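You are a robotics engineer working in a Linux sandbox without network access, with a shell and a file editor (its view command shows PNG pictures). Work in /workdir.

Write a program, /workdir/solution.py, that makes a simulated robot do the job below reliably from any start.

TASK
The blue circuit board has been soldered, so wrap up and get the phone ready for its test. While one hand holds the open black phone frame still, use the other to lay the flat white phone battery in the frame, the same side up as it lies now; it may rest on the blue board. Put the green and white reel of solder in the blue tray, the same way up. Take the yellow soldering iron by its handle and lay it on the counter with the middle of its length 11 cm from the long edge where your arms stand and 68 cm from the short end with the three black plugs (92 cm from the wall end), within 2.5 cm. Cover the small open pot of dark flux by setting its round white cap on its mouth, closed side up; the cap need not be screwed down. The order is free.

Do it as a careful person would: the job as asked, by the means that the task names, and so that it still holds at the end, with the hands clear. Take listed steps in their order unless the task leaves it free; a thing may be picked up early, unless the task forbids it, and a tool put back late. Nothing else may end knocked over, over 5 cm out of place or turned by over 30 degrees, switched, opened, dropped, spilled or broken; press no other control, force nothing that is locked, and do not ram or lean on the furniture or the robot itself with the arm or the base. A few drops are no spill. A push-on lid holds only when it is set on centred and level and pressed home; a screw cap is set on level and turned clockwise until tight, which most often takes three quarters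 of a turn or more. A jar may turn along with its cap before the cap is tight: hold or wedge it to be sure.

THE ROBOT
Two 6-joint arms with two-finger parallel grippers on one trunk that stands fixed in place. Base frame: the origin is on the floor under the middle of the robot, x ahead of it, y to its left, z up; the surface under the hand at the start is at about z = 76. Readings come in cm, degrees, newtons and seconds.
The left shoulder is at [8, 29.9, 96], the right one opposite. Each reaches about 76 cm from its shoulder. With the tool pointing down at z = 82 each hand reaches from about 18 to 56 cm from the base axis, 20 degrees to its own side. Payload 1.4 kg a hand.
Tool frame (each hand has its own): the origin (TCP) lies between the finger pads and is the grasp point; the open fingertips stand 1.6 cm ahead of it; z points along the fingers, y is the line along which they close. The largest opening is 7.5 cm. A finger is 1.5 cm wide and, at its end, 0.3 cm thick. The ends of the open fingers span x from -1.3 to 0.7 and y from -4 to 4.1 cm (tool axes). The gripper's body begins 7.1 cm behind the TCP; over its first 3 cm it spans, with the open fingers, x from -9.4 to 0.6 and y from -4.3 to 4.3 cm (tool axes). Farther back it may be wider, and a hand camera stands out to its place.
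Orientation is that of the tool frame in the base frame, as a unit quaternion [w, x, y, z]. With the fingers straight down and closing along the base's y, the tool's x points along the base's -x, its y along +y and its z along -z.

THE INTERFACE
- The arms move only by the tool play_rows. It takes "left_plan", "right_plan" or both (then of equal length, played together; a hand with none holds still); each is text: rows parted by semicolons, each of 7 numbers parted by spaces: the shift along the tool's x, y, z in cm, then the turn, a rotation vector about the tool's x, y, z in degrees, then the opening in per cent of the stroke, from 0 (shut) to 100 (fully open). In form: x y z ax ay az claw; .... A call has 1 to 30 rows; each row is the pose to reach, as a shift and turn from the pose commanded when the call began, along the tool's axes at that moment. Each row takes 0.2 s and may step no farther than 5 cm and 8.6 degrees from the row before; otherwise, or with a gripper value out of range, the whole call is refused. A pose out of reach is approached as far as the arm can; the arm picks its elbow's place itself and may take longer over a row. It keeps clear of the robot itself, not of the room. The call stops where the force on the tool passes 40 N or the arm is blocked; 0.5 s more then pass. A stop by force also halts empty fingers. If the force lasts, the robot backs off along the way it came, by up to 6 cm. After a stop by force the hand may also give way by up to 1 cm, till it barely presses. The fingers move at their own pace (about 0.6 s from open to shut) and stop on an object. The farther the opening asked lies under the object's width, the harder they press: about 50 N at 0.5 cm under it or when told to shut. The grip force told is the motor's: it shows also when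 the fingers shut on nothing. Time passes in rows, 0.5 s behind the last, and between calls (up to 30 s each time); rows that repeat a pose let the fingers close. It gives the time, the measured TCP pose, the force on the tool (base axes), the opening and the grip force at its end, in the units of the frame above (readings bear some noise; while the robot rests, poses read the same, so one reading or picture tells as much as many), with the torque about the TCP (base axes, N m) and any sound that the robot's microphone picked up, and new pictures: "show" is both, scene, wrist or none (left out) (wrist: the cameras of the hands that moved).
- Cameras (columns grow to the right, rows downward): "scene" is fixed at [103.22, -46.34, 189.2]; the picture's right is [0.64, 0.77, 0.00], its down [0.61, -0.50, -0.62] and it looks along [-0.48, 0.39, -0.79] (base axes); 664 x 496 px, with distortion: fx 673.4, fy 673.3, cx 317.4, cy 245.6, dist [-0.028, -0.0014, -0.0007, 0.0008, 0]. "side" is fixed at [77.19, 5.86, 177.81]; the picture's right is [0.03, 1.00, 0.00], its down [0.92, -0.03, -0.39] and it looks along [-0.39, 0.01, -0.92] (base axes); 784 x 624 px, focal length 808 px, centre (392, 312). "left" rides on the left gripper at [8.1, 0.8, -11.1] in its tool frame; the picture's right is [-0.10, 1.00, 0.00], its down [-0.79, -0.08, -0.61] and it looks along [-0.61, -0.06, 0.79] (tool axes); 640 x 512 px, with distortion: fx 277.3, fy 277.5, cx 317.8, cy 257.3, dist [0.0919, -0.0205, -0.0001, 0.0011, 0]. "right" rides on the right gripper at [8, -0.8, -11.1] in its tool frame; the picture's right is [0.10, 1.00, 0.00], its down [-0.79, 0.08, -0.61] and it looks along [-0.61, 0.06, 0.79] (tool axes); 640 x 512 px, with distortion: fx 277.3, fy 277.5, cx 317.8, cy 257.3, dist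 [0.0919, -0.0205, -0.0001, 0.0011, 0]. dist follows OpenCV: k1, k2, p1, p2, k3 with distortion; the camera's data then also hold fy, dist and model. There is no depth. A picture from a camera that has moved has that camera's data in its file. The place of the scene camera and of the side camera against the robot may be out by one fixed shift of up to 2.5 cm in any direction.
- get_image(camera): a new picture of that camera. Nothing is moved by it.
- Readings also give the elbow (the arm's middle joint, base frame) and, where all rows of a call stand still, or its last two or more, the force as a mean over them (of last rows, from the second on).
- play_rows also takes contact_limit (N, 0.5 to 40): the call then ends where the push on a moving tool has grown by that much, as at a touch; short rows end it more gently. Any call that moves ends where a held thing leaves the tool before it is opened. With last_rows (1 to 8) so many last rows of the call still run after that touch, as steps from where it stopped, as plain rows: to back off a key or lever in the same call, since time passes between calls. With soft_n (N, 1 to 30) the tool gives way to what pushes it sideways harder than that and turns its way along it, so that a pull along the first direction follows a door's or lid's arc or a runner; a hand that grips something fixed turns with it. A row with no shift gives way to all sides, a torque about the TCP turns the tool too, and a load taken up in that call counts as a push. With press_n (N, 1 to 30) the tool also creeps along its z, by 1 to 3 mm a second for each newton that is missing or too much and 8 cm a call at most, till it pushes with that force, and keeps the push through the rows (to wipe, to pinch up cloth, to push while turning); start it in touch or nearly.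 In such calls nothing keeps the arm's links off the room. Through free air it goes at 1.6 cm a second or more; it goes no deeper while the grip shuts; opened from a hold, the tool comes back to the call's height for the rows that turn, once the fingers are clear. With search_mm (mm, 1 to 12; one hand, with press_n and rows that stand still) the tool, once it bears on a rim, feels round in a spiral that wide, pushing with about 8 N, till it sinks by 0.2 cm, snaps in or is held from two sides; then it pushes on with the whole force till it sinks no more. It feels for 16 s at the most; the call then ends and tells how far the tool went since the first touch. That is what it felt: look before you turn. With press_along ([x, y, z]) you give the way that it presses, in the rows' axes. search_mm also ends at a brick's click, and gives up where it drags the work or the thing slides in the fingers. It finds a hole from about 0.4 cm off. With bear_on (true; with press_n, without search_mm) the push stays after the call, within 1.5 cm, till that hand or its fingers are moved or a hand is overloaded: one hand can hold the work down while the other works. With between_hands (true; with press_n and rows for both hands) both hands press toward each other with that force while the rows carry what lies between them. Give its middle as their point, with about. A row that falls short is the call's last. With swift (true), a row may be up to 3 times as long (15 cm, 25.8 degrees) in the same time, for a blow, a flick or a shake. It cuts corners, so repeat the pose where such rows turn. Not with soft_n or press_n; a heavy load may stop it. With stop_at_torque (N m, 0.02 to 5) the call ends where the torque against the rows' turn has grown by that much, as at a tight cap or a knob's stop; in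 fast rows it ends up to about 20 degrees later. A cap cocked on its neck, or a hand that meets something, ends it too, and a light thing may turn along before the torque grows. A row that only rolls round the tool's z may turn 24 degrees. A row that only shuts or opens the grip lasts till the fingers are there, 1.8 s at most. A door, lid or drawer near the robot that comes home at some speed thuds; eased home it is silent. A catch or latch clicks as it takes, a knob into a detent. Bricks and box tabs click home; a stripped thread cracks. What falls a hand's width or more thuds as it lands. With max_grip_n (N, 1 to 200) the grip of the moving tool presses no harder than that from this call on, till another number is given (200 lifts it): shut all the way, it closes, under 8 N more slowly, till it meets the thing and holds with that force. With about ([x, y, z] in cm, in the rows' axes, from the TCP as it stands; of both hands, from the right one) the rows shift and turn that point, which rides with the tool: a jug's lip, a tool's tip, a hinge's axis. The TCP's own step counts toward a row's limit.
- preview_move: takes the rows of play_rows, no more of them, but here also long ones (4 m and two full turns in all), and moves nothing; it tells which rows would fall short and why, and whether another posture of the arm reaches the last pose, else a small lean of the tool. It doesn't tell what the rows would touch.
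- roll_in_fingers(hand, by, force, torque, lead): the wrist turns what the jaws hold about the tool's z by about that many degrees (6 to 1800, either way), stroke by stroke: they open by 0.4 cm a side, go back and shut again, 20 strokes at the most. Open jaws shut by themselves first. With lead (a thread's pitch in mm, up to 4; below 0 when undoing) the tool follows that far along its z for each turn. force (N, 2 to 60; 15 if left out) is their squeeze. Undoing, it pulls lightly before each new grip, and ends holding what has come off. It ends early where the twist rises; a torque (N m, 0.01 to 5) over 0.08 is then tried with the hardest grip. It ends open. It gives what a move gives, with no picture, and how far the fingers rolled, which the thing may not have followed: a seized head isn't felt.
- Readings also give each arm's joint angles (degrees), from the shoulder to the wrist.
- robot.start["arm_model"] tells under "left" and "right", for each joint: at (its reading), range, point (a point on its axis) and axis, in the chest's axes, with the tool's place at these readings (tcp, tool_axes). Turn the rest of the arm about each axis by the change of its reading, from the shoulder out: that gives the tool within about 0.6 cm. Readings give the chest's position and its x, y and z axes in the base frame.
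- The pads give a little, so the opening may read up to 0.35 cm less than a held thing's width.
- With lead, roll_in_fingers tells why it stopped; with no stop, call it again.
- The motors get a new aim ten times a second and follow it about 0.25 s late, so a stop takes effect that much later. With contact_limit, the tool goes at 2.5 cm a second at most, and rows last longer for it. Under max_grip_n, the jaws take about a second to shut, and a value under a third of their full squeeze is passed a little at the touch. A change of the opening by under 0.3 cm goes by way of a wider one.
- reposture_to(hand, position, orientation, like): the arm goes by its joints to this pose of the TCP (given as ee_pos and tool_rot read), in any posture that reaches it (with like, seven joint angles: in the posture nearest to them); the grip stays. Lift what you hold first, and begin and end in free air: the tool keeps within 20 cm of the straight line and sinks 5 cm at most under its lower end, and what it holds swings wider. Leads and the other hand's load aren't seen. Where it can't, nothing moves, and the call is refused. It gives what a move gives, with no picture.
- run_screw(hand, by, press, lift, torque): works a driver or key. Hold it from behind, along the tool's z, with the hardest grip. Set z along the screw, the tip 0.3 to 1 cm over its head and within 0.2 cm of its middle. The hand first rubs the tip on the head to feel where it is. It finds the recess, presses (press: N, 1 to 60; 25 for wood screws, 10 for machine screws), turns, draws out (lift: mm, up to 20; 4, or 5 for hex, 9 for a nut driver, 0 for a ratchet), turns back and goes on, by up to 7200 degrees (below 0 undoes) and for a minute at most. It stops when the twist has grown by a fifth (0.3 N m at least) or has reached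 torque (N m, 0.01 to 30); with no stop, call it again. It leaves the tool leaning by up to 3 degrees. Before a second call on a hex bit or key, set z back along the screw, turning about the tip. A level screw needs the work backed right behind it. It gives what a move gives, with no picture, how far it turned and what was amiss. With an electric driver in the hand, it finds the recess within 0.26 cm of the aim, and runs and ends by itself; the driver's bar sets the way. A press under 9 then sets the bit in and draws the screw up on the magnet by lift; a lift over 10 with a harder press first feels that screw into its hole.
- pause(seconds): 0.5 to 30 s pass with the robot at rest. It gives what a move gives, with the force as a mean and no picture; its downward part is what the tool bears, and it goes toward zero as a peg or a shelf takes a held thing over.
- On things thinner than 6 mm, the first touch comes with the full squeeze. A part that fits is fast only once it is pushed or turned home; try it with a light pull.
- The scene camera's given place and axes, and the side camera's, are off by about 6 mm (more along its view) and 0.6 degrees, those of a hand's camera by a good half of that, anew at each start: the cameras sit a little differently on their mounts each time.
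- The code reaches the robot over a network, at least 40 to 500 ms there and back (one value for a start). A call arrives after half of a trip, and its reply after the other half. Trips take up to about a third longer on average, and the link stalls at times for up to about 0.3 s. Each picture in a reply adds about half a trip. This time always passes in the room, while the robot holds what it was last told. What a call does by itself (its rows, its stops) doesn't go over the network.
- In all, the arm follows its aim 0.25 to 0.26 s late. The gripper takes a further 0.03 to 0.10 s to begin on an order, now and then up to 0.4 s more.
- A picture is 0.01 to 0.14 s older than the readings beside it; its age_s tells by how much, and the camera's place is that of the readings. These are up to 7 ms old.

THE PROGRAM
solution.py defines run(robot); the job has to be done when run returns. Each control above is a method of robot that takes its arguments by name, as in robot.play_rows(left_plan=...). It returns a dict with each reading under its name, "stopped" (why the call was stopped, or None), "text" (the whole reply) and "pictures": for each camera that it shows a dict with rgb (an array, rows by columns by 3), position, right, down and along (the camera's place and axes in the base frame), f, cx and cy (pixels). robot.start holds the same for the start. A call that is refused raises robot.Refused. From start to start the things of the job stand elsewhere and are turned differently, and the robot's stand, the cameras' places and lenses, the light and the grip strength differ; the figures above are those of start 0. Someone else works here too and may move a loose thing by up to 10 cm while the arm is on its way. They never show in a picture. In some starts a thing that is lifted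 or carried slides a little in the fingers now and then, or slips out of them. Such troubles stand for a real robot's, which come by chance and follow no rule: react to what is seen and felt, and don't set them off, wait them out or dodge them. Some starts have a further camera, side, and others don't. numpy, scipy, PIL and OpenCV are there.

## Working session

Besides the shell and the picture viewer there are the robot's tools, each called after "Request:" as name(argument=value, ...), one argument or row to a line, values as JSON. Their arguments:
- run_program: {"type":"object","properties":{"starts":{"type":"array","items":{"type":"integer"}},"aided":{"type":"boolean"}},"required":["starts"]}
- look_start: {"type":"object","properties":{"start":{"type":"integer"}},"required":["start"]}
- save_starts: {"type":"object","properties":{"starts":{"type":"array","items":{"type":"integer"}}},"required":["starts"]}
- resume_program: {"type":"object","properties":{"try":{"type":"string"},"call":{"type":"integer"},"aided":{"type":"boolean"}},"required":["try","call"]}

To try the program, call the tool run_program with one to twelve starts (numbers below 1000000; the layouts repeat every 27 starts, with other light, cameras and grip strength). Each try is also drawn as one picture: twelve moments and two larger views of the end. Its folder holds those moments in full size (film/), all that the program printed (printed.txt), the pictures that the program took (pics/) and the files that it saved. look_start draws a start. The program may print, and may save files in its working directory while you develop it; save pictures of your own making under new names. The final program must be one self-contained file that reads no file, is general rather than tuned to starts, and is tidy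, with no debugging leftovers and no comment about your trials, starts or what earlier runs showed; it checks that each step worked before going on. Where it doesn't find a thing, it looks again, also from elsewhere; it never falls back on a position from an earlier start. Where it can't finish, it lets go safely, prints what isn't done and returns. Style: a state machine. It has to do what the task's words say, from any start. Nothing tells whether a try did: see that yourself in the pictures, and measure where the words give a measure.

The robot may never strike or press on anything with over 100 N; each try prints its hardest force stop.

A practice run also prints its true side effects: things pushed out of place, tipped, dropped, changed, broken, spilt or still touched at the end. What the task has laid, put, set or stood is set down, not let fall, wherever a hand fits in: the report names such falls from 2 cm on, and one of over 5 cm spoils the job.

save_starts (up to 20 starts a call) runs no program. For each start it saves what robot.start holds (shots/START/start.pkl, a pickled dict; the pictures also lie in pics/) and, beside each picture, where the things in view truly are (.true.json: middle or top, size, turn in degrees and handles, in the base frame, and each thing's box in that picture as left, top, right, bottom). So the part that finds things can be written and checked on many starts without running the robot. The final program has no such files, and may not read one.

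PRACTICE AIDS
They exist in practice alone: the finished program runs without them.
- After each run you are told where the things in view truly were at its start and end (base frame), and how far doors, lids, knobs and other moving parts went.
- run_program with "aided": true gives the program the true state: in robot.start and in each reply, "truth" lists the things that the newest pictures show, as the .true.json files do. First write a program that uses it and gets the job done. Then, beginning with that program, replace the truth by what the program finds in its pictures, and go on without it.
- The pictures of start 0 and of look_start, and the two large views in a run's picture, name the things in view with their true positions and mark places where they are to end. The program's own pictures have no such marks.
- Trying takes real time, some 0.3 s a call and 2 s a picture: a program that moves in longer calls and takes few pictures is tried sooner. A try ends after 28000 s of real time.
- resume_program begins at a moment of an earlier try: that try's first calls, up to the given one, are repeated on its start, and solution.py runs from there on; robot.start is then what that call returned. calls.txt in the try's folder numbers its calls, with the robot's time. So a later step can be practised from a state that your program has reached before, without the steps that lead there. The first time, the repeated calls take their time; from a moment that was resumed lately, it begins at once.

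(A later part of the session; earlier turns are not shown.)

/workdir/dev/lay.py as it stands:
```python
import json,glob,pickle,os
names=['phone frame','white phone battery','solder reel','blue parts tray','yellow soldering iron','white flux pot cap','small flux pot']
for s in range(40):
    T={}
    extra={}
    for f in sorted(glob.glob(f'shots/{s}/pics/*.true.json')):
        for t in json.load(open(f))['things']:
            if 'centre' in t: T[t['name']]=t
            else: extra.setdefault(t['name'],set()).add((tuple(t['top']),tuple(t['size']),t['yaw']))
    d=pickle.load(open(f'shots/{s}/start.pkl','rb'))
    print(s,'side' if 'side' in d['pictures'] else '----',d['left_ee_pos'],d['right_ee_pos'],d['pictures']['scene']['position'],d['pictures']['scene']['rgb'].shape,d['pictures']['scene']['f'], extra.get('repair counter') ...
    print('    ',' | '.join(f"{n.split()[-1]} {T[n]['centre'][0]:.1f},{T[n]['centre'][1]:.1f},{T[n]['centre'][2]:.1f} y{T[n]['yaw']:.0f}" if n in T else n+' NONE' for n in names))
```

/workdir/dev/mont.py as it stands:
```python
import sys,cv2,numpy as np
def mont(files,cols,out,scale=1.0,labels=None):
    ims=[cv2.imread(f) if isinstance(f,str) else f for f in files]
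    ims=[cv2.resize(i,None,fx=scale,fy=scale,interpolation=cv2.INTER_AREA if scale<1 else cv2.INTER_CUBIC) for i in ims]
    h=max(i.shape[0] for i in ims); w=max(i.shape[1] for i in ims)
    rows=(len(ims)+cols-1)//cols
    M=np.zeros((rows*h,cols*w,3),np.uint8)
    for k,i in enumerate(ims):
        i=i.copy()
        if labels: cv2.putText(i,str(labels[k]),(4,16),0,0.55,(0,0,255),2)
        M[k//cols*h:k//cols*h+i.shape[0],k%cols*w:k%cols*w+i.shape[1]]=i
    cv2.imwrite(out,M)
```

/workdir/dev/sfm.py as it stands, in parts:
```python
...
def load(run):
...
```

```bash
cd /workdir; python3 dev/lay.py | grep -v side | head -27; python3 dev/a5.py; python3 - <<'E'
import sys; sys.path.insert(0,'dev')
from mont import mont
import glob
f=sorted(glob.glob('runs/005_start22/pics/*_left.png'))
mont([f[i] for i in (1,3,5,6,7,8)],3,'view/a.png',0.8)
f=sorted(glob.glob('runs/005_start22/pics/*_right.png'))
mont([f[i] for i in (1,2,4,5,7,8)],3,'view/b.png',0.8)
E
```

```text
     frame 49.5,18.5,76.3 y-92 | battery 45.3,33.0,76.3 y71 | reel 52.3,-28.6,77.5 y61 | tray 45.5,-12.0,76.8 y-90 | iron 58.3,10.1,77.1 y121 | cap 44.8,44.0,76.5 y-90 | pot 55.6,32.9,78.3 y-78
     frame 44.5,13.5,76.3 y-92 | battery 41.9,27.9,76.3 y-134 | reel 44.5,-34.3,77.5 y-101 | tray 40.5,-17.0,76.8 y-90 | iron 53.3,5.1,77.1 y121 | cap 39.8,39.0,76.5 y-90 | pot 53.7,31.0,78.3 y-82
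     frame 49.5,13.5,76.3 y-92 | battery 47.5,26.1,76.3 y16 | reel 46.7,-42.7,77.5 y-72 | tray 45.5,-17.0,76.8 y-90 | iron 58.3,5.1,77.1 y121 | cap 44.8,39.0,76.5 y-90 | pot 57.2,28.1,78.3 y16
     frame 54.5,13.5,76.3 y-92 | battery 52.2,26.9,76.3 y-153 | reel 50.0,-31.0,77.5 y-39 | tray 50.5,-17.0,76.8 y-90 | iron 63.3,5.1,77.1 y121 | cap 49.8,39.0,76.5 y-90 | pot 61.3,30.6,78.3 y-13
     frame 54.5,18.5,76.3 y-92 | battery 50.1,31.8,76.3 y-9 | reel 52.3,-34.1,77.5 y-119 | tray 50.5,-12.0,76.8 y-90 | iron 63.3,10.1,77.1 y121 | cap 49.8,44.0,76.5 y-90 | pot 60.5,33.5,78.3 y-1
     frame 49.5,18.5,76.3 y-92 | battery 45.3,33.1,76.3 y168 | reel 51.7,-26.3,77.5 y-91 | tray 45.5,-12.0,76.8 y-90 | iron 58.3,10.1,77.1 y121 | cap 44.8,44.0,76.5 y-90 | pot 50.6,35.4,78.3 y-8
     frame 44.5,13.5,76.3 y-92 | battery 43.4,27.0,76.3 y-10 | reel 46.2,-42.9,77.5 y107 | tray 40.5,-17.0,76.8 y-90 | iron 53.3,5.1,77.1 y121 | cap 39.8,39.0,76.5 y-90 | pot 54.3,30.8,78.3 y-11
     frame 49.5,18.4,76.3 y-92 | battery 47.4,27.9,76.6 y169 | reel 49.1,-25.1,77.5 y83 | tray 45.5,-12.0,76.8 y-90 | iron 58.3,10.1,77.1 y121 | cap 44.8,44.0,76.5 y-90 | pot 55.1,37.0,78.3 y73
     frame 54.5,18.5,76.3 y-92 | battery 49.9,31.1,76.5 y7 | reel 56.8,-39.0,77.5 y167 | tray 50.5,-12.0,76.8 y-90 | iron 63.3,10.1,77.1 y121 | cap 49.8,44.0,76.5 y-90 | pot 61.0,35.2,78.3 y84
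     frame 49.5,13.5,76.3 y-92 | battery 44.6,26.5,76.5 y61 | reel 50.4,-34.0,77.5 y7 | tray 45.5,-17.0,76.8 y-90 | iron 58.3,5.1,77.1 y121 | cap 44.8,39.0,76.5 y-90 | pot 58.4,31.6,78.3 y-102
     frame 54.5,13.5,76.3 y-92 | battery 50.2,27.2,76.5 y53 | reel 58.3,-43.2,77.5 y-157 | tray 50.5,-17.0,76.8 y-90 | iron 63.3,5.1,77.1 y121 | cap 49.8,39.0,76.5 y-90 | pot 63.6,28.8,78.3 y115
     frame 54.5,13.5,76.3 y-92 | battery 52.1,28.0,76.3 y-166 | reel 59.9,-42.1,77.5 y33 | tray 50.5,-17.0,76.8 y-90 | iron 63.3,5.1,77.1 y121 | cap 49.8,39.0,76.5 y-90 | pot 61.6,28.2,78.3 y33
     frame 54.5,13.5,76.3 y-92 | battery 51.2,28.0,76.3 y29 | reel 51.1,-34.5,77.5 y-146 | tray 50.5,-17.0,76.8 y-90 | iron 63.3,5.1,77.1 y121 | cap 49.8,39.0,76.5 y-90 | pot 62.2,29.6,78.3 y43
     frame 49.5,13.5,76.3 y-92 | battery 45.6,29.7,76.3 y-26 | reel 54.0,-30.6,77.5 y-179 | tray 45.5,-17.0,76.8 y-90 | iron 58.3,5.1,77.1 y121 | cap 44.8,39.0,76.5 y-90 | pot 58.7,30.4,78.3 y-83
     frame 54.5,13.5,76.3 y-92 | battery 51.5,27.8,76.3 y100 | reel 60.0,-42.7,77.5 y-84 | tray 53.2,-24.7,76.8 y-175 | iron 63.3,5.1,77.1 y121 | cap 49.8,39.0,76.5 y-90 | pot 62.2,31.5,78.3 y-24
     frame 49.5,13.5,76.3 y-92 | battery 44.6,26.9,76.5 y-73 | reel 45.8,-34.9,77.5 y5 | tray 45.5,-17.0,76.8 y-90 | iron 58.3,5.1,77.1 y121 | cap 44.8,39.0,76.5 y-90 | pot 59.6,30.6,78.3 y148
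     frame 49.5,13.5,76.3 y-92 | battery 47.4,26.7,76.3 y175 | reel 43.9,-45.0,77.5 y-34 | tray 45.5,-17.0,76.8 y-90 | iron 58.3,5.1,77.1 y121 | cap 44.8,39.0,76.5 y-90 | pot 57.5,30.7,78.3 y46
     frame 49.5,18.5,76.3 y-92 | battery 45.2,32.6,76.3 y-149 | reel 49.2,-29.8,77.5 y-54 | tray 45.5,-12.0,76.8 y-90 | iron 58.3,10.1,77.1 y121 | cap 44.8,44.0,76.5 y-90 | pot 59.7,36.4,78.3 y-64
     frame 54.5,13.5,76.3 y-92 | battery 49.1,26.6,76.3 y85 | reel 51.2,-43.0,77.5 y-22 | tray 50.5,-17.0,76.8 y-90 | iron 63.3,5.1,77.1 y121 | cap 49.8,39.0,76.5 y-90 | pot 60.4,27.6,78.3 y177
     frame 44.5,18.5,76.3 y-92 | battery 41.5,32.2,76.3 y-17 | reel 42.6,-30.7,77.5 y58 | tray 40.5,-12.0,76.8 y-90 | iron 53.3,10.1,77.1 y121 | cap 39.8,44.0,76.5 y-90 | pot 53.5,35.2,78.3 y86
     frame 54.5,13.5,76.3 y-92 | battery 51.5,25.2,76.3 y-43 | reel 49.0,-40.0,77.5 y-6 | tray 49.5,-19.7,76.8 y-91 | iron 63.3,5.1,77.1 y121 | cap 49.8,39.0,76.5 y-90 | pot 61.1,30.3,78.3 y139
     frame 49.5,13.5,76.3 y-92 | battery 45.5,25.9,76.3 y-91 | reel 51.5,-37.8,77.5 y-120 | tray 45.5,-17.0,76.8 y-90 | iron 58.3,5.1,77.1 y121 | cap 44.8,39.0,76.5 y-90 | pot 58.6,30.6,78.3 y111
     frame 44.5,13.5,76.3 y-92 | battery 44.0,28.0,76.3 y-90 | reel 40.6,-31.4,77.5 y165 | tray 40.5,-17.0,76.8 y-90 | iron 53.3,5.1,77.1 y121 | cap 39.8,39.0,76.5 y-90 | pot 54.0,30.6,78.3 y89
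     frame 49.5,13.5,76.3 y-92 | battery 44.3,27.5,76.5 y129 | reel 54.3,-38.3,77.5 y82 | tray 48.6,-27.4,76.8 y-172 | iron 58.3,5.1,77.1 y121 | cap 44.8,39.0,76.5 y-90 | pot 59.4,27.9,78.3 y107
     frame 49.5,13.5,76.3 y-92 | battery 45.6,28.1,76.3 y31 | reel 44.0,-41.3,77.5 y-62 | tray 45.5,-17.0,76.8 y-90 | iron 58.3,5.1,77.1 y121 | cap 44.8,39.0,76.5 y-90 | pot 57.7,31.5,78.3 y-90
     frame 44.5,13.5,76.3 y-92 | battery 42.8,28.0,76.3 y-117 | reel 50.4,-38.0,77.5 y-177 | tray 40.5,-17.0,76.8 y-90 | iron 53.3,5.1,77.1 y121 | cap 39.8,39.0,76.5 y-90 | pot 54.7,30.0,78.3 y-4
     frame 49.5,13.5,76.3 y-92 | battery 45.4,26.3,76.3 y36 | reel 44.5,-36.0,77.5 y-35 | tray 45.5,-17.0,76.8 y-90 | iron 58.3,5.1,77.1 y121 | cap 44.8,39.0,76.5 y-90 | pot 58.2,30.9,78.3 y129
_start0 left j+base     mm [0.46 0.69 0.98] deg [0.39 0.2  0.17] j [ 0.26 -0.33 -0.27 -1.99  1.54  0.28] jr [-0. -0. -0. -0.  0.  0.] mt [-0.12  0.06 -0.18] [ 0.24 -0.3  -0.01] b [-1.19 -0.28 -0.33]
_start0 left jr         mm [0.65 2.53 2.35] deg [0.38 0.18 0.17] j [ 0. -0. -0.  0. -0. -0.] jr [-0.32 -0.85 -0.85 -0.85  1.55 -0.22] mt [-0.02  0.   -0.24] [ 0.38 -0.33  0.03] b [-0. -0.  0.]
_start0 left j+jr       mm [0.76 2.29 1.65] deg [0.38 0.18 0.17] j [ 0.69 -1.7   1.72 -1.55  1.35 -0.03] jr [-1.   -0.34 -0.34 -0.34  0.2  -0.21] mt [0.11 0.09 0.2 ] [ 0.38 -0.33  0.02] b [-0. -0. -0.]
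_start0 left j+jr+base  mm [0.36 0.73 0.95] deg [0.38 0.18 0.17] j [ 0.51 -0.37 -0.27 -1.94  1.89 -0.22] jr [-0.82  0.01  0.01  0.01 -0.34 -0.03] mt [-0.1   0.06 -0.17] [ 0.38 -0.33 -0.01] b [-1.15 -0.21 -0.35]
_start0 right j+base     mm [0.5  0.76 0.57] deg [0.17 0.19 0.1 ] j [-0.05  0.02  0.04  0.57  0.23  0.67] jr [-0. -0. -0. -0.  0.  0.] mt [ 0.03 -0.03 -0.12] [-0.3  -0.07  0.01] b [ 0.24  0.13 -0.21]
_start0 right jr         mm [0.56 1.15 0.64] deg [0.17 0.19 0.1 ] j [-0.  0. -0. -0.  0.  0.] jr [-0.06  0.21  0.21  0.21  0.26  0.66] mt [0.13 0.02 0.11] [-0.32 -0.06  0.01] b [ 0. -0. -0.]
_start0 right j+jr       mm [0.58 0.96 0.56] deg [0.17 0.19 0.1 ] j [-0.29  0.56 -0.35  0.23 -0.58  0.03] jr [0.22 0.06 0.06 0.06 0.84 0.63] mt [ 0.08  0.06 -0.1 ] [-0.33 -0.07  0.  ] b [ 0.  0. -0.]
_start0 right j+jr+base  mm [0.48 0.68 0.55] deg [0.17 0.19 0.1 ] j [-0.37  0.13 -0.12  0.78 -0.75  0.3 ] jr [ 0.3  -0.06 -0.06 -0.06  1.01  0.36] mt [ 0.03 -0.02 -0.13] [-0.32 -0.07  0.01] b [ 0.26  0.09 -0.22]
_start3 left j+base     mm [0.37 0.78 0.44] deg [0.23 0.16 0.19] j [ 0.35 -0.11 -0.12 -1.16  1.77  2.18] jr [-0. -0. -0. -0. -0.  0.] mt [ 0.2  -0.05 -0.07] [-0.26 -0.09 -0.  ] b [-0.71 -0.04 -0.21]
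_start3 left jr         mm [0.61 1.68 1.12] deg [0.22 0.16 0.19] j [-0.  0.  0.  0.  0.  0.] jr [-0.07 -0.46 -0.46 -0.46  1.78  1.83] mt [ 0.3  -0.11 -0.05] [-0.14 -0.1   0.04] b [-0.  0. -0.]
_start3 left j+jr       mm [0.51 1.2  0.82] deg [0.22 0.16 0.19] j [ 0.68 -0.54  0.73 -0.31  2.12  0.08] jr [-0.75 -0.42 -0.42 -0.42 -0.34  1.73] mt [ 0.22 -0.16  0.06] [-0.14 -0.1   0.02] b [-0.  0. -0.]
_start3 left j+jr+base  mm [0.35 0.7  0.38] deg [0.22 0.16 0.19] j [ 0.68 -0.16 -0.02 -0.98  2.5   1.08] jr [-0.75 -0.08 -0.08 -0.08 -0.71  0.72] mt [ 0.2  -0.11 -0.06] [-0.14 -0.1   0.  ] b [-0.59 -0.01 -0.18]
_start3 right j+base     mm [0.68 1.53 1.55] deg [0.29 0.23 0.15] j [-1.21  0.16 -0.98  1.38 -2.61 -3.52] jr [-0. -0. -0. -0.  0. -0.] mt [ 0.1  -0.12 -0.  ] [-0.19 -0.75 -0.01] b [ 0.09  0.26 -0.56]
_start3 right jr         mm [0.87 2.37 1.63] deg [0.28 0.24 0.15] j [-0.  0.  0.  0. -0. -0.] jr [-1.15  0.14  0.14  0.14 -2.54 -3.47] mt [ 0.16 -0.31  0.23] [-0.25 -0.63 -0.  ] b [0. 0. 0.]
_start3 right j+jr       mm [0.73 1.58 1.54] deg [0.28 0.24 0.15] j [-1.17  0.61 -0.83  0.92 -3.2  -0.17] jr [ 0.02 -0.09 -0.09 -0.09  0.65 -3.32] mt [ 0.09 -0.34  0.16] [-0.25 -0.63  0.01] b [0. 0. 0.]
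_start3 right j+jr+base  mm [0.57 1.14 1.61] deg [0.28 0.24 0.15] j [-1.97  0.64 -1.3   1.79 -4.92 -2.19] jr [ 0.81 -0.24 -0.24 -0.24  2.37 -1.3 ] mt [ 0.04 -0.26  0.01] [-0.25 -0.63  0.  ] b [ 0.13  0.19 -0.34]
start22 left j+base     mm [0.47 0.59 0.61] deg [0.21 0.23 0.16] j [-0.62 -0.25 -0.11  2.03 -1.5   3.55] jr [-0. -0. -0. -0.  0.  0.] mt [-0.29  0.25  0.21] [ 0.16  0.12 -0.1 ] b [ 0.67  0.47 -0.62]
start22 left jr         mm [2.5  2.61 1.26] deg [0.2  0.23 0.16] j [-0.  0.  0.  0.  0. -0.] jr [-0.96  0.55  0.55  0.55 -1.47  3.12] mt [-0.02  0.45  0.59] [ 0.27  0.13 -0.2 ] b [ 0.  0. -0.]
start22 left j+jr       mm [1.19 1.54 0.99] deg [0.2  0.23 0.16] j [-1.04  1.13 -0.87  1.29 -0.53  0.09] jr [ 0.06  0.04  0.04  0.04 -0.94  3.17] mt [-0.31 -0.    0.27] [ 0.28  0.12 -0.04] b [ 0.  0. -0.]
start22 left j+jr+base  mm [0.41 0.56 0.58] deg [0.2  0.23 0.16] j [-0.53  0.07 -0.31  2.32 -1.6   1.41] jr [-0.45 -0.14 -0.14 -0.14  0.13  1.83] mt [-0.3   0.12  0.22] [ 0.28  0.12 -0.06] b [ 0.73  0.55 -0.48]
start22 right j+base     mm [0.46 0.95 0.88] deg [0.19 0.19 0.14] j [-0.08  0.31  0.13 -3.29  0.4   1.63] jr [ 0. -0. -0. -0.  0.  0.] mt [ 0.16 -0.14 -0.16] [-0.21 -0.18  0.04] b [-1.29  0.14  0.48]
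start22 right jr         mm [0.74 3.71 2.09] deg [0.19 0.19 0.14] j [ 0. -0. -0. -0. -0.  0.] jr [-0.06 -0.96 -0.96 -0.96  0.44  1.66] mt [ 0.04 -0.   -0.36] [-0.24 -0.17  0.04] b [-0.  0.  0.]
start22 right j+jr       mm [0.86 3.22 2.05] deg [0.19 0.19 0.14] j [-0.77 -1.02  0.88 -1.16 -2.33  0.02] jr [ 0.71 -0.52 -0.52 -0.52  2.77  1.64] mt [ 0.25 -0.13 -0.11] [-0.23 -0.17  0.05] b [-0.  0.  0.]
start22 right j+jr+base  mm [0.43 0.76 0.95] deg [0.19 0.19 0.14] j [-0.64  0.46 -0.06 -3.02 -1.13  0.7 ] jr [ 0.58 -0.08 -0.08 -0.08  1.56  0.97] mt [ 0.16 -0.08 -0.15] [-0.24 -0.17  0.03] b [-1.25  0.07  0.51]
```

View /workdir/view/a.png

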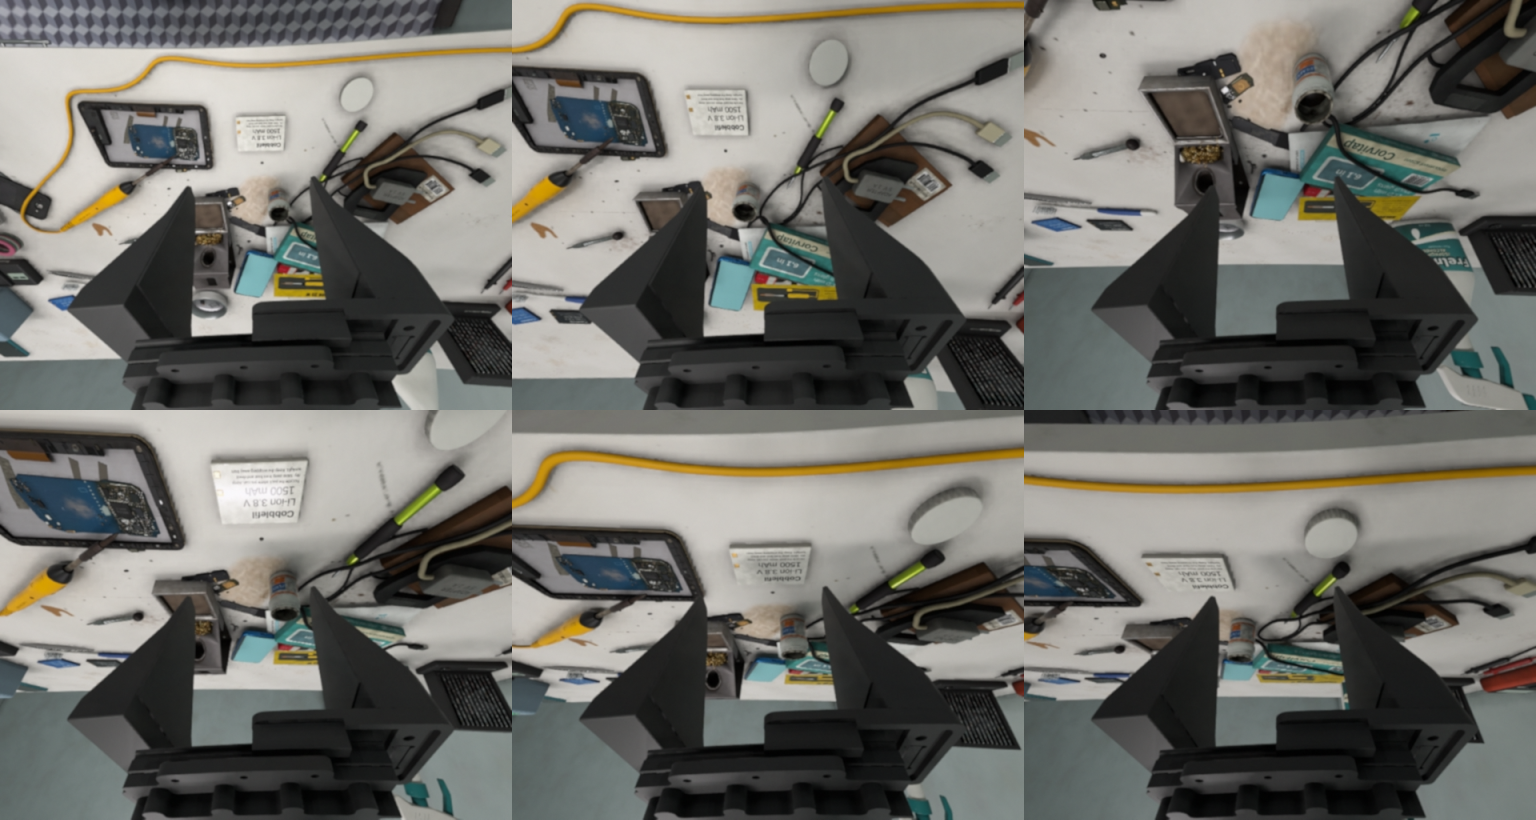

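View /workdir/view/b.png

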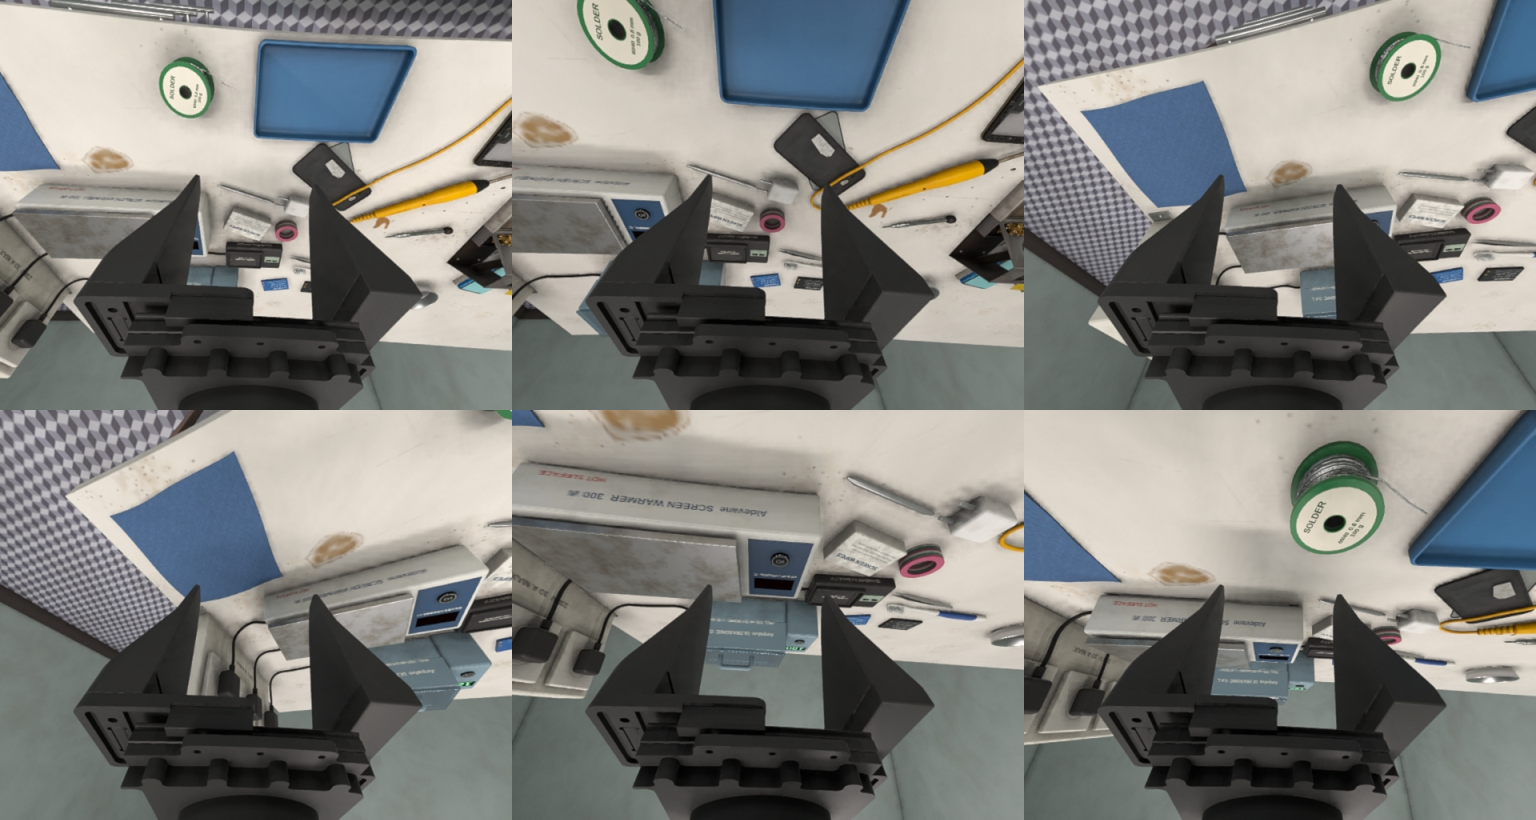

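```bash
cd /workdir; df -h . | tail -1; python3 - <<'E'
import pickle,numpy as np
np.set_printoptions(precision=3,suppress=True,linewidth=200)
L=pickle.load(open('runs/005_start0/log.pkl','rb'))
s=L[0][2]
print(s['arm_model']['left'])
o=L[3][2]
for k,v in o.items():
    if k in('pictures','truth'): continue
    print(k,v)
print({k:v for k,v in o['pictures']['left'].items() if k!='rgb'})
print([k for k in s])
E
cat runs/005_start0/calls.txt | head -5 | cut -c1-300
```

```text
/dev/vda        252G  2.1G   80G   3% /
{'at': [2.84, 6.36, 0.0, 89.53, 84.54, 89.6, 2.89], 'range': [[-148.0, 173.0], [-88.0, 118.0], [0.0, 0.0], [2.0, 175.0], [-88.0, 88.0], [2.0, 178.0], [-118.0, 118.0]], 'point': [[6.0, 30.0, -4.09], [8.0, 29.9, 0.0], [8.0, 29.9, 0.0], [10.92, 29.75, 26.24], [35.88, 28.51, 29.69], [39.76, 28.32, 22.26], [35.79, 28.5, 18.76]], 'axis': [[0.0, 0.0, -1.0], [0.0496, 0.9988, 0.0], [0.0, 0.0, 0.0], [0.0496, 0.9988, 0.0], [0.0496, 0.9988, 0.0], [0.9987, -0.0496, -0.0076], [0.0079, 0.0066, 0.9999]], 'slides': [False, False, False, False, False, False, False], 'tcp': [31.29, 28.41, 5.7], 'tool_axes': [[-1.0, -0.0007, 0.0079], [-0.0008, 1.0, -0.0066], [-0.0079, -0.0066, -0.9999]]}
stopped None
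text time: 4.7
left_ee_pos: [46.32, 38.67, 92.05]
left_tool_rot: [0.003, -0.004, 1.0, 0.003]
left_wrist_force: [-6.9, -1.8, -1.4]
left_wrist_torque: [0.01, 0.01, 0.05]
left_finger_gap: 7.49
left_grasp_force: 0.0
left_joint angles: [-10.9, 43.4, 0.0, 58.2, 77.9, 90.2, -10.6]
left_elbow: [25.68, 33.68, 115.12]
right_ee_pos: [46.19, -31.72, 91.1]
right_tool_rot: [-0.013, 0.005, 1.0, -0.002]
right_wrist_force: [-3.3, 0.0, -2.7]
right_wrist_torque: [0.02, -0.02, -0.04]
right_finger_gap: 7.5
right_grasp_force: 0.2
right_joint angles: [-2.2, 43.0, 0.0, 61.5, 77.0, 90.3, -1.5]
right_elbow: [26.02, -30.77, 115.2]
left joints allow a turn about the tool's z of: [110.0, -130.0]
right joints allow a turn about the tool's z of: [120.0, -120.0]
chest position: [0.0, 0.0, 96.0]
chest axes: [[1.0, 0.0, 0.0], [0.0, 1.0, 0.0], [0.0, 0.0, 1.0]]
time 4.7
left_ee_pos [46.32, 38.67, 92.05]
left_tool_rot [0.003, -0.004, 1.0, 0.003]
left_wrist_force [-6.9, -1.8, -1.4]
left_wrist_torque [0.01, 0.01, 0.05]
left_finger_gap 7.49
left_grasp_force 0.0
left_joint angles [-10.9, 43.4, 0.0, 58.2, 77.9, 90.2, -10.6]
left_elbow [25.68, 33.68, 115.12]
right_ee_pos [46.19, -31.72, 91.1]
right_tool_rot [-0.013, 0.005, 1.0, -0.002]
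right_wrist_force [-3.3, 0.0, -2.7]
right_wrist_torque [0.02, -0.02, -0.04]
right_finger_gap 7.5
right_grasp_force 0.2
right_joint angles [-2.2, 43.0, 0.0, 61.5, 77.0, 90.3, -1.5]
right_elbow [26.02, -30.77, 115.2]
left joints allow a turn about the tool's z of [110.0, -130.0]
right joints allow a turn about the tool's z of [120.0, -120.0]
chest position [0.0, 0.0, 96.0]
chest axes [[1.0, 0.0, 0.0], [0.0, 1.0, 0.0], [0.0, 0.0, 1.0]]
{'position': array([ 38.2 ,  39.44, 103.05]), 'right': array([0.091, 0.996, 0.006]), 'down': array([ 0.782, -0.075,  0.618]), 'along': array([ 0.616, -0.052, -0.786]), 'f': 277.3, 'cx': 317.8, 'cy': 257.3, 'fy': 277.5, 'dist': array([ 0.092, -0.021, -0.   ,  0.001,  0.   ]), 'model': 'radial', 'age_s': 0.085}
['stopped', 'text', 'time', 'left_ee_pos', 'left_tool_rot', 'left_wrist_force', 'left_wrist_torque', 'left_finger_gap', 'left_grasp_force', 'left_joint angles', 'left_elbow', 'right_ee_pos', 'right_tool_rot', 'right_wrist_force', 'right_wrist_torque', 'right_finger_gap', 'right_grasp_force', 'right_joint angles', 'right_elbow', 'chest position', 'chest axes', 'truth', 'pictures', 'arm_model']
1 1.5 s play_rows
2 2.9 s play_rows
3 4.7 s play_rows
4 6.5 s play_rows
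5 8.2 s play_rows
```

```bash
cd /workdir; mkdir -p dev/parts; cat > dev/parts/10_head.py <<'E'
import cv2
import numpy as np
from scipy.optimize import least_squares

COUNTER = 76.0  # height of the counter top
E
cat > dev/parts/20_arm.py <<'E'


# ---------------------------------------------------------------- geometry

def turn(vector):
    """Rotation matrix of a rotation vector in radians."""
    return cv2.Rodrigues(np.asarray(vector, float))[0]


def turn_vector(matrix):
    """Rotation vector of a rotation matrix."""
    sine = np.array([matrix[2, 1] - matrix[1, 2], matrix[0, 2] - matrix[2, 0], matrix[1, 0] - matrix[0, 1]]) / 2
    size = np.linalg.norm(sine)
    angle = np.arctan2(size, (np.trace(matrix) - 1) / 2)
    if angle > 3:
        return cv2.Rodrigues(np.ascontiguousarray(matrix))[0].ravel()
    return sine * (angle / size if size > 1e-12 else 1)


def pose(position=(0, 0, 0), rotation=np.eye(3)):
    result = np.eye(4)
    result[:3, :3], result[:3, 3] = rotation, position
    return result


def pose_about(point, vector):
    rotation = turn(vector)
    return pose(point - rotation @ point, rotation)


def apply(transform, points):
    return points @ transform[:3, :3].T + transform[:3, 3]


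def nearest_rotation(columns):
    u, _, v = np.linalg.svd(np.array(columns, float).T)
    return u @ v


def flat_pose(x, y, yaw=0.0, z=COUNTER):
    """Pose of a thing that lies flat, yaw in degrees."""
    return pose((x, y, z), turn((0, 0, np.radians(yaw))))


def yaw_of(transform):
    return np.degrees(np.arctan2(transform[1, 0], transform[0, 0]))


def tool_pose(position, yaw=0.0, lean=0.0, roll=0.0):
    """Fingers down, then swung sideways by roll, forward by lean and round the vertical by yaw."""
    yaw, lean, roll = np.radians([yaw, lean, roll])
    return pose(position, turn((0, 0, yaw)) @ turn((0, -lean, 0)) @ turn((roll, 0, 0)) @ np.diag([-1.0, 1, -1]))


def shifted(transform, x=0.0, y=0.0, z=0.0):
    return pose((x, y, z)) @ transform


def difference(start, end):
    """Distance in cm and angle in degrees between two poses."""
    return (np.linalg.norm(end[:3, 3] - start[:3, 3]),
            np.degrees(np.linalg.norm(turn_vector(start[:3, :3].T @ end[:3, :3]))))


# ---------------------------------------------------------------- the arms

class Arm:
    """Kinematics of one arm, with the errors that part its readings from its true pose."""

    # One standard deviation of: joint offsets, shift and tilt of the arm's foot, shift and tilt of the camera.
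    SPREAD = np.r_[np.radians([1, 0.7, 0.7, 2.5, 2.5, 2.5]), [0.7] * 3, np.radians([0.5] * 3),
                   [0.25] * 3, np.radians([0.4] * 3)]

    def __init__(self, side, start):
        model = start["arm_model"][side]
        chest = np.array(start["chest position"], float)
        self.side = side
        self.used = [i for i, axis in enumerate(model["axis"]) if any(axis)]
        self.zero = np.radians(model["at"])[self.used]
        self.limits = np.radians(model["range"])[self.used]
        self.axes = np.array(model["axis"])[self.used]
        self.axes /= np.linalg.norm(self.axes, axis=1, keepdims=True)
        self.points = np.array(model["point"])[self.used] + chest
        self.home = pose(model["tcp"] + chest, nearest_rotation(model["tool_axes"]))
        self.errors = np.zeros(len(self.SPREAD))
        self.opening = 100.0
        self.update(start)

    def update(self, reply):
        w, *vector = reply[self.side + "_tool_rot"]
        angle = 2 * np.arctan2(np.linalg.norm(vector), w)
        self.read = pose(reply[self.side + "_ee_pos"], turn(np.array(vector) * angle / np.linalg.norm(vector)))
        self.joints = np.radians(reply[self.side + "_joint angles"])[self.used]
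        self.gap = reply[self.side + "_finger_gap"]
        self.force = np.array(reply[self.side + "_wrist_force"])

    def forward(self, joints):
        """Tool pose and Jacobian of the flawless arm."""
        chain, axes, points = np.eye(4), [], []
        for axis, point, angle in zip(self.axes, self.points, joints - self.zero):
            axes.append(chain[:3, :3] @ axis)
            points.append(apply(chain, point))
            chain = chain @ pose_about(point, axis * angle)
        tool = chain @ self.home
        return tool, np.vstack([np.cross(axes, tool[:3, 3] - np.array(points)).T, np.transpose(axes)])

    def inverse(self, target, joints=None):
        """Joint angles at which the flawless arm has this pose, and by how much it falls short."""
        joints = np.radians([0, 45, 70, 50, 90, 0]) if joints is None else joints
        weight = np.array([1, 1, 1, 20, 20, 20])
        for _ in range(25):
            tool, jacobian = self.forward(joints)
            miss = weight * np.r_[target[:3, 3] - tool[:3, 3], turn_vector(target[:3, :3] @ tool[:3, :3].T)]
            if np.linalg.norm(miss) < 1e-3:
                break
            jacobian = jacobian * weight[:, None]
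            step = np.linalg.solve(jacobian.T @ jacobian + 0.3 * np.eye(6), jacobian.T @ miss)
            joints = np.clip(joints + step * min(1, 0.5 / np.abs(step).max()), *self.limits.T)
        return joints, np.linalg.norm(miss)

    def foot(self, errors):
        return shifted(pose_about(self.points[1], errors[9:12]), *errors[6:9])

    def correction(self, joints, errors):
        """The transform that takes a pose as read to the true one."""
        return self.foot(errors) @ self.forward(joints + errors[:6])[0] @ np.linalg.inv(self.forward(joints)[0])

    @property
    def tool(self):
        return self.correction(self.joints, self.errors) @ self.read

    def joints_for(self, target, near=None):
        """Joint readings at which the tool truly has this pose, and by how much it falls short."""
        joints, short = self.inverse(np.linalg.inv(self.foot(self.errors)) @ target, near)
        return joints - self.errors[:6], short

    def reading_for(self, target):
        """The pose that is read when the tool truly has this one."""
        return np.linalg.inv(self.correction(self.joints_for(target)[0], self.errors)) @ target
E
cat > dev/logwrap.py <<'E'


import pickle as _pickle


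class _Logged:
    def __init__(self, robot):
        self._robot, self.start, self.Refused = robot, robot.start, robot.Refused
        self.log = [("start", {}, self._pack(robot.start))]
        self.truth = {}
        self._note(robot.start)

    def _note(self, reply):
        for t in reply.get("truth") or []:
            if "centre" in t:
                self.truth[t["name"]] = t

    @staticmethod
    def _pack(reply):
        out = dict(reply)
        out["pictures"] = {k: dict(v, rgb=cv2.imencode(".png", v["rgb"])[1]) for k, v in (reply.get("pictures") or {}).items()}
        return out

    def __getattr__(self, name):
        def call(**k):
            reply = getattr(self._robot, name)(**k)
            self.log.append((name, k, self._pack(reply)))
            self._note(reply)
            return reply
        return call


_run = run


def run(robot):
    logged = _Logged(robot)
    try:
        _run(logged)
    finally:
        _pickle.dump(logged.log, open("log.pkl", "wb"))
E
cat > dev/s1.py <<'E'

SURVEY = [
    (((40, 32, 98), 0, 0), ((40, -16, 98), 0, 0)),
    (((50, 34, 96), 0, 5), ((50, -14, 95), 20, 5)),
    (((54, 36, 91), 10, 20), ((47, -6, 91), 65, 20)),
    (((49, 22, 92), 55, 10), ((50, -24, 91), 0, 15)),
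    (((47, 32, 91), -65, 15), ((55, -34, 93), 0, 20)),
    (((50, 14, 95), -20, 5), ((47, -30, 94), -45, 5)),
    (((55, 10, 91), -25, 25), ((44, -50, 95), -25, 5)),
    (((42, 10, 97), 0, 0), ((38, -48, 98), -15, 0)),
]
def run(robot):
    arms=[Arm(s,robot.start) for s in ('left','right')]
    for st in SURVEY:
        D={}
        for a,s in zip(arms,st):
            d=np.linalg.inv(a.read)@tool_pose(*s); D[a.side]=np.r_[d[:3,3],np.degrees(turn_vector(d[:3,:3]))]
        n=int(max(np.ceil(max(np.linalg.norm(d[:3])/4.5,np.linalg.norm(d[3:])/8)) for d in D.values()))
        o=robot.play_rows(show='wrist',**{h+'_plan':'; '.join(' '.join('%.3f'%v for v in [*(d*min(i,n)/n),100]) for i in range(1,n+2)) for h,d in D.items()})
        for a in arms: a.update(o)
        if o['stopped']: print(o['stopped'])
E
cat dev/parts/10_head.py dev/parts/20_arm.py dev/s1.py dev/logwrap.py > solution.py
python3 - <<'E'
import pickle,time
from solution import *
np.set_printoptions(precision=2,suppress=True,linewidth=200)
st=pickle.load(open('shots/0/start.pkl','rb'))
arms=[Arm(s,st) for s in ('left','right')]
t=time.time()
for s in SURVEY:
    print([(np.degrees(a.inverse(tool_pose(*p))[0]).round(),round(a.inverse(tool_pose(*p))[1],2)) for a,p in zip(arms,s)])
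print(time.time()-t, arms[0].read, arms[0].forward(arms[0].joints)[0])
E
```

```text
[(array([-3., 25., 73., 81., 90., -3.]), np.float64(0.0)), (array([20., 32., 64., 84., 90., 20.]), np.float64(0.0))]
[(array([-5., 51., 36., 88., 90., -5.]), np.float64(0.37)), (array([20., 53., 35., 85., 90., -0.]), np.float64(6.71))]
[(array([-7., 40., 66., 54., 91.,  3.]), np.float64(0.0)), (array([ 29.,  40.,  66.,  57.,  78., -34.]), np.float64(0.0))]
[(array([ 9., 39., 65., 72., 99., 64.]), np.float64(0.0)), (array([ 8., 35., 73., 56., 92.,  8.]), np.float64(0.0))]
[(array([ -3.,  30.,  81.,  63.,  76., -67.]), np.float64(0.0)), (array([-5., 43., 57., 60., 88., -5.]), np.float64(0.0))]
[(array([20., 55., 30., 88., 90., -0.]), np.float64(7.56)), (array([-3., 36., 66., 75., 93., 42.]), np.float64(0.0))]
[(array([22., 48., 54., 53., 89., -3.]), np.float64(0.0)), (array([-28.,  44.,  50.,  81.,  90.,  -3.]), np.float64(0.0))]
[(array([26., 45., 44., 88., 90., 26.]), np.float64(1.61)), (array([-28.,  32.,  63.,  85.,  90., -13.]), np.float64(0.0))]
0.07158231735229492 [[ -1.    -0.    -0.01  31.28]
 [  0.     1.    -0.01  28.4 ]
 [  0.01  -0.01  -1.   101.71]
 [  0.     0.     0.     1.  ]] [[ -1.    -0.    -0.01  31.32]
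 [ -0.     1.    -0.01  28.43]
 [  0.01  -0.01  -1.   101.69]
 [  0.     0.     0.     1.  ]]
```

```bash
cd /workdir; python3 - <<'E'
import re
s=open('dev/s1.py').read()
s=s.replace("(((50, 34, 96), 0, 5), ((50, -14, 95), 20, 5))","(((49, 36, 95), 0, 6), ((49, -16, 94), 20, 10))")
s=s.replace("((50, 14, 95), -20, 5)","((48, 14, 94), -20, 9)").replace("((42, 10, 97), 0, 0)","((41, 13, 96), 0, 1)")
open('dev/s1.py','w').write(s)
E
cat dev/parts/10_head.py dev/parts/20_arm.py dev/s1.py dev/logwrap.py > solution.py
python3 - <<'E'
import pickle,time
from solution import *
np.set_printoptions(precision=2,suppress=True,linewidth=200)
st=pickle.load(open('shots/0/start.pkl','rb'))
arms=[Arm(s,st) for s in ('left','right')]
for s in SURVEY:
    print([(np.degrees(a.inverse(tool_pose(*p))[0]).round(),round(a.inverse(tool_pose(*p))[1],2)) for a,p in zip(arms,s)])
E
```

```text
[(array([-3., 25., 73., 81., 90., -3.]), np.float64(0.0)), (array([20., 32., 64., 84., 90., 20.]), np.float64(0.0))]
[(array([-7., 44., 49., 80., 89., -7.]), np.float64(0.0)), (array([18., 44., 52., 74., 90., -2.]), np.float64(0.0))]
[(array([-7., 40., 66., 54., 91.,  3.]), np.float64(0.0)), (array([ 29.,  40.,  66.,  57.,  78., -34.]), np.float64(0.0))]
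[(array([ 9., 39., 65., 72., 99., 64.]), np.float64(0.0)), (array([ 8., 35., 73., 56., 92.,  8.]), np.float64(0.0))]
[(array([ -3.,  30.,  81.,  63.,  76., -67.]), np.float64(0.0)), (array([-5., 43., 57., 60., 88., -5.]), np.float64(0.0))]
[(array([21., 45., 51., 76., 90.,  1.]), np.float64(0.0)), (array([-3., 36., 66., 75., 93., 42.]), np.float64(0.0))]
[(array([22., 48., 54., 53., 89., -3.]), np.float64(0.0)), (array([-28.,  44.,  50.,  81.,  90.,  -3.]), np.float64(0.0))]
[(array([23., 36., 62., 81., 90., 24.]), np.float64(0.0)), (array([-28.,  32.,  63.,  85.,  90., -13.]), np.float64(0.0))]
```

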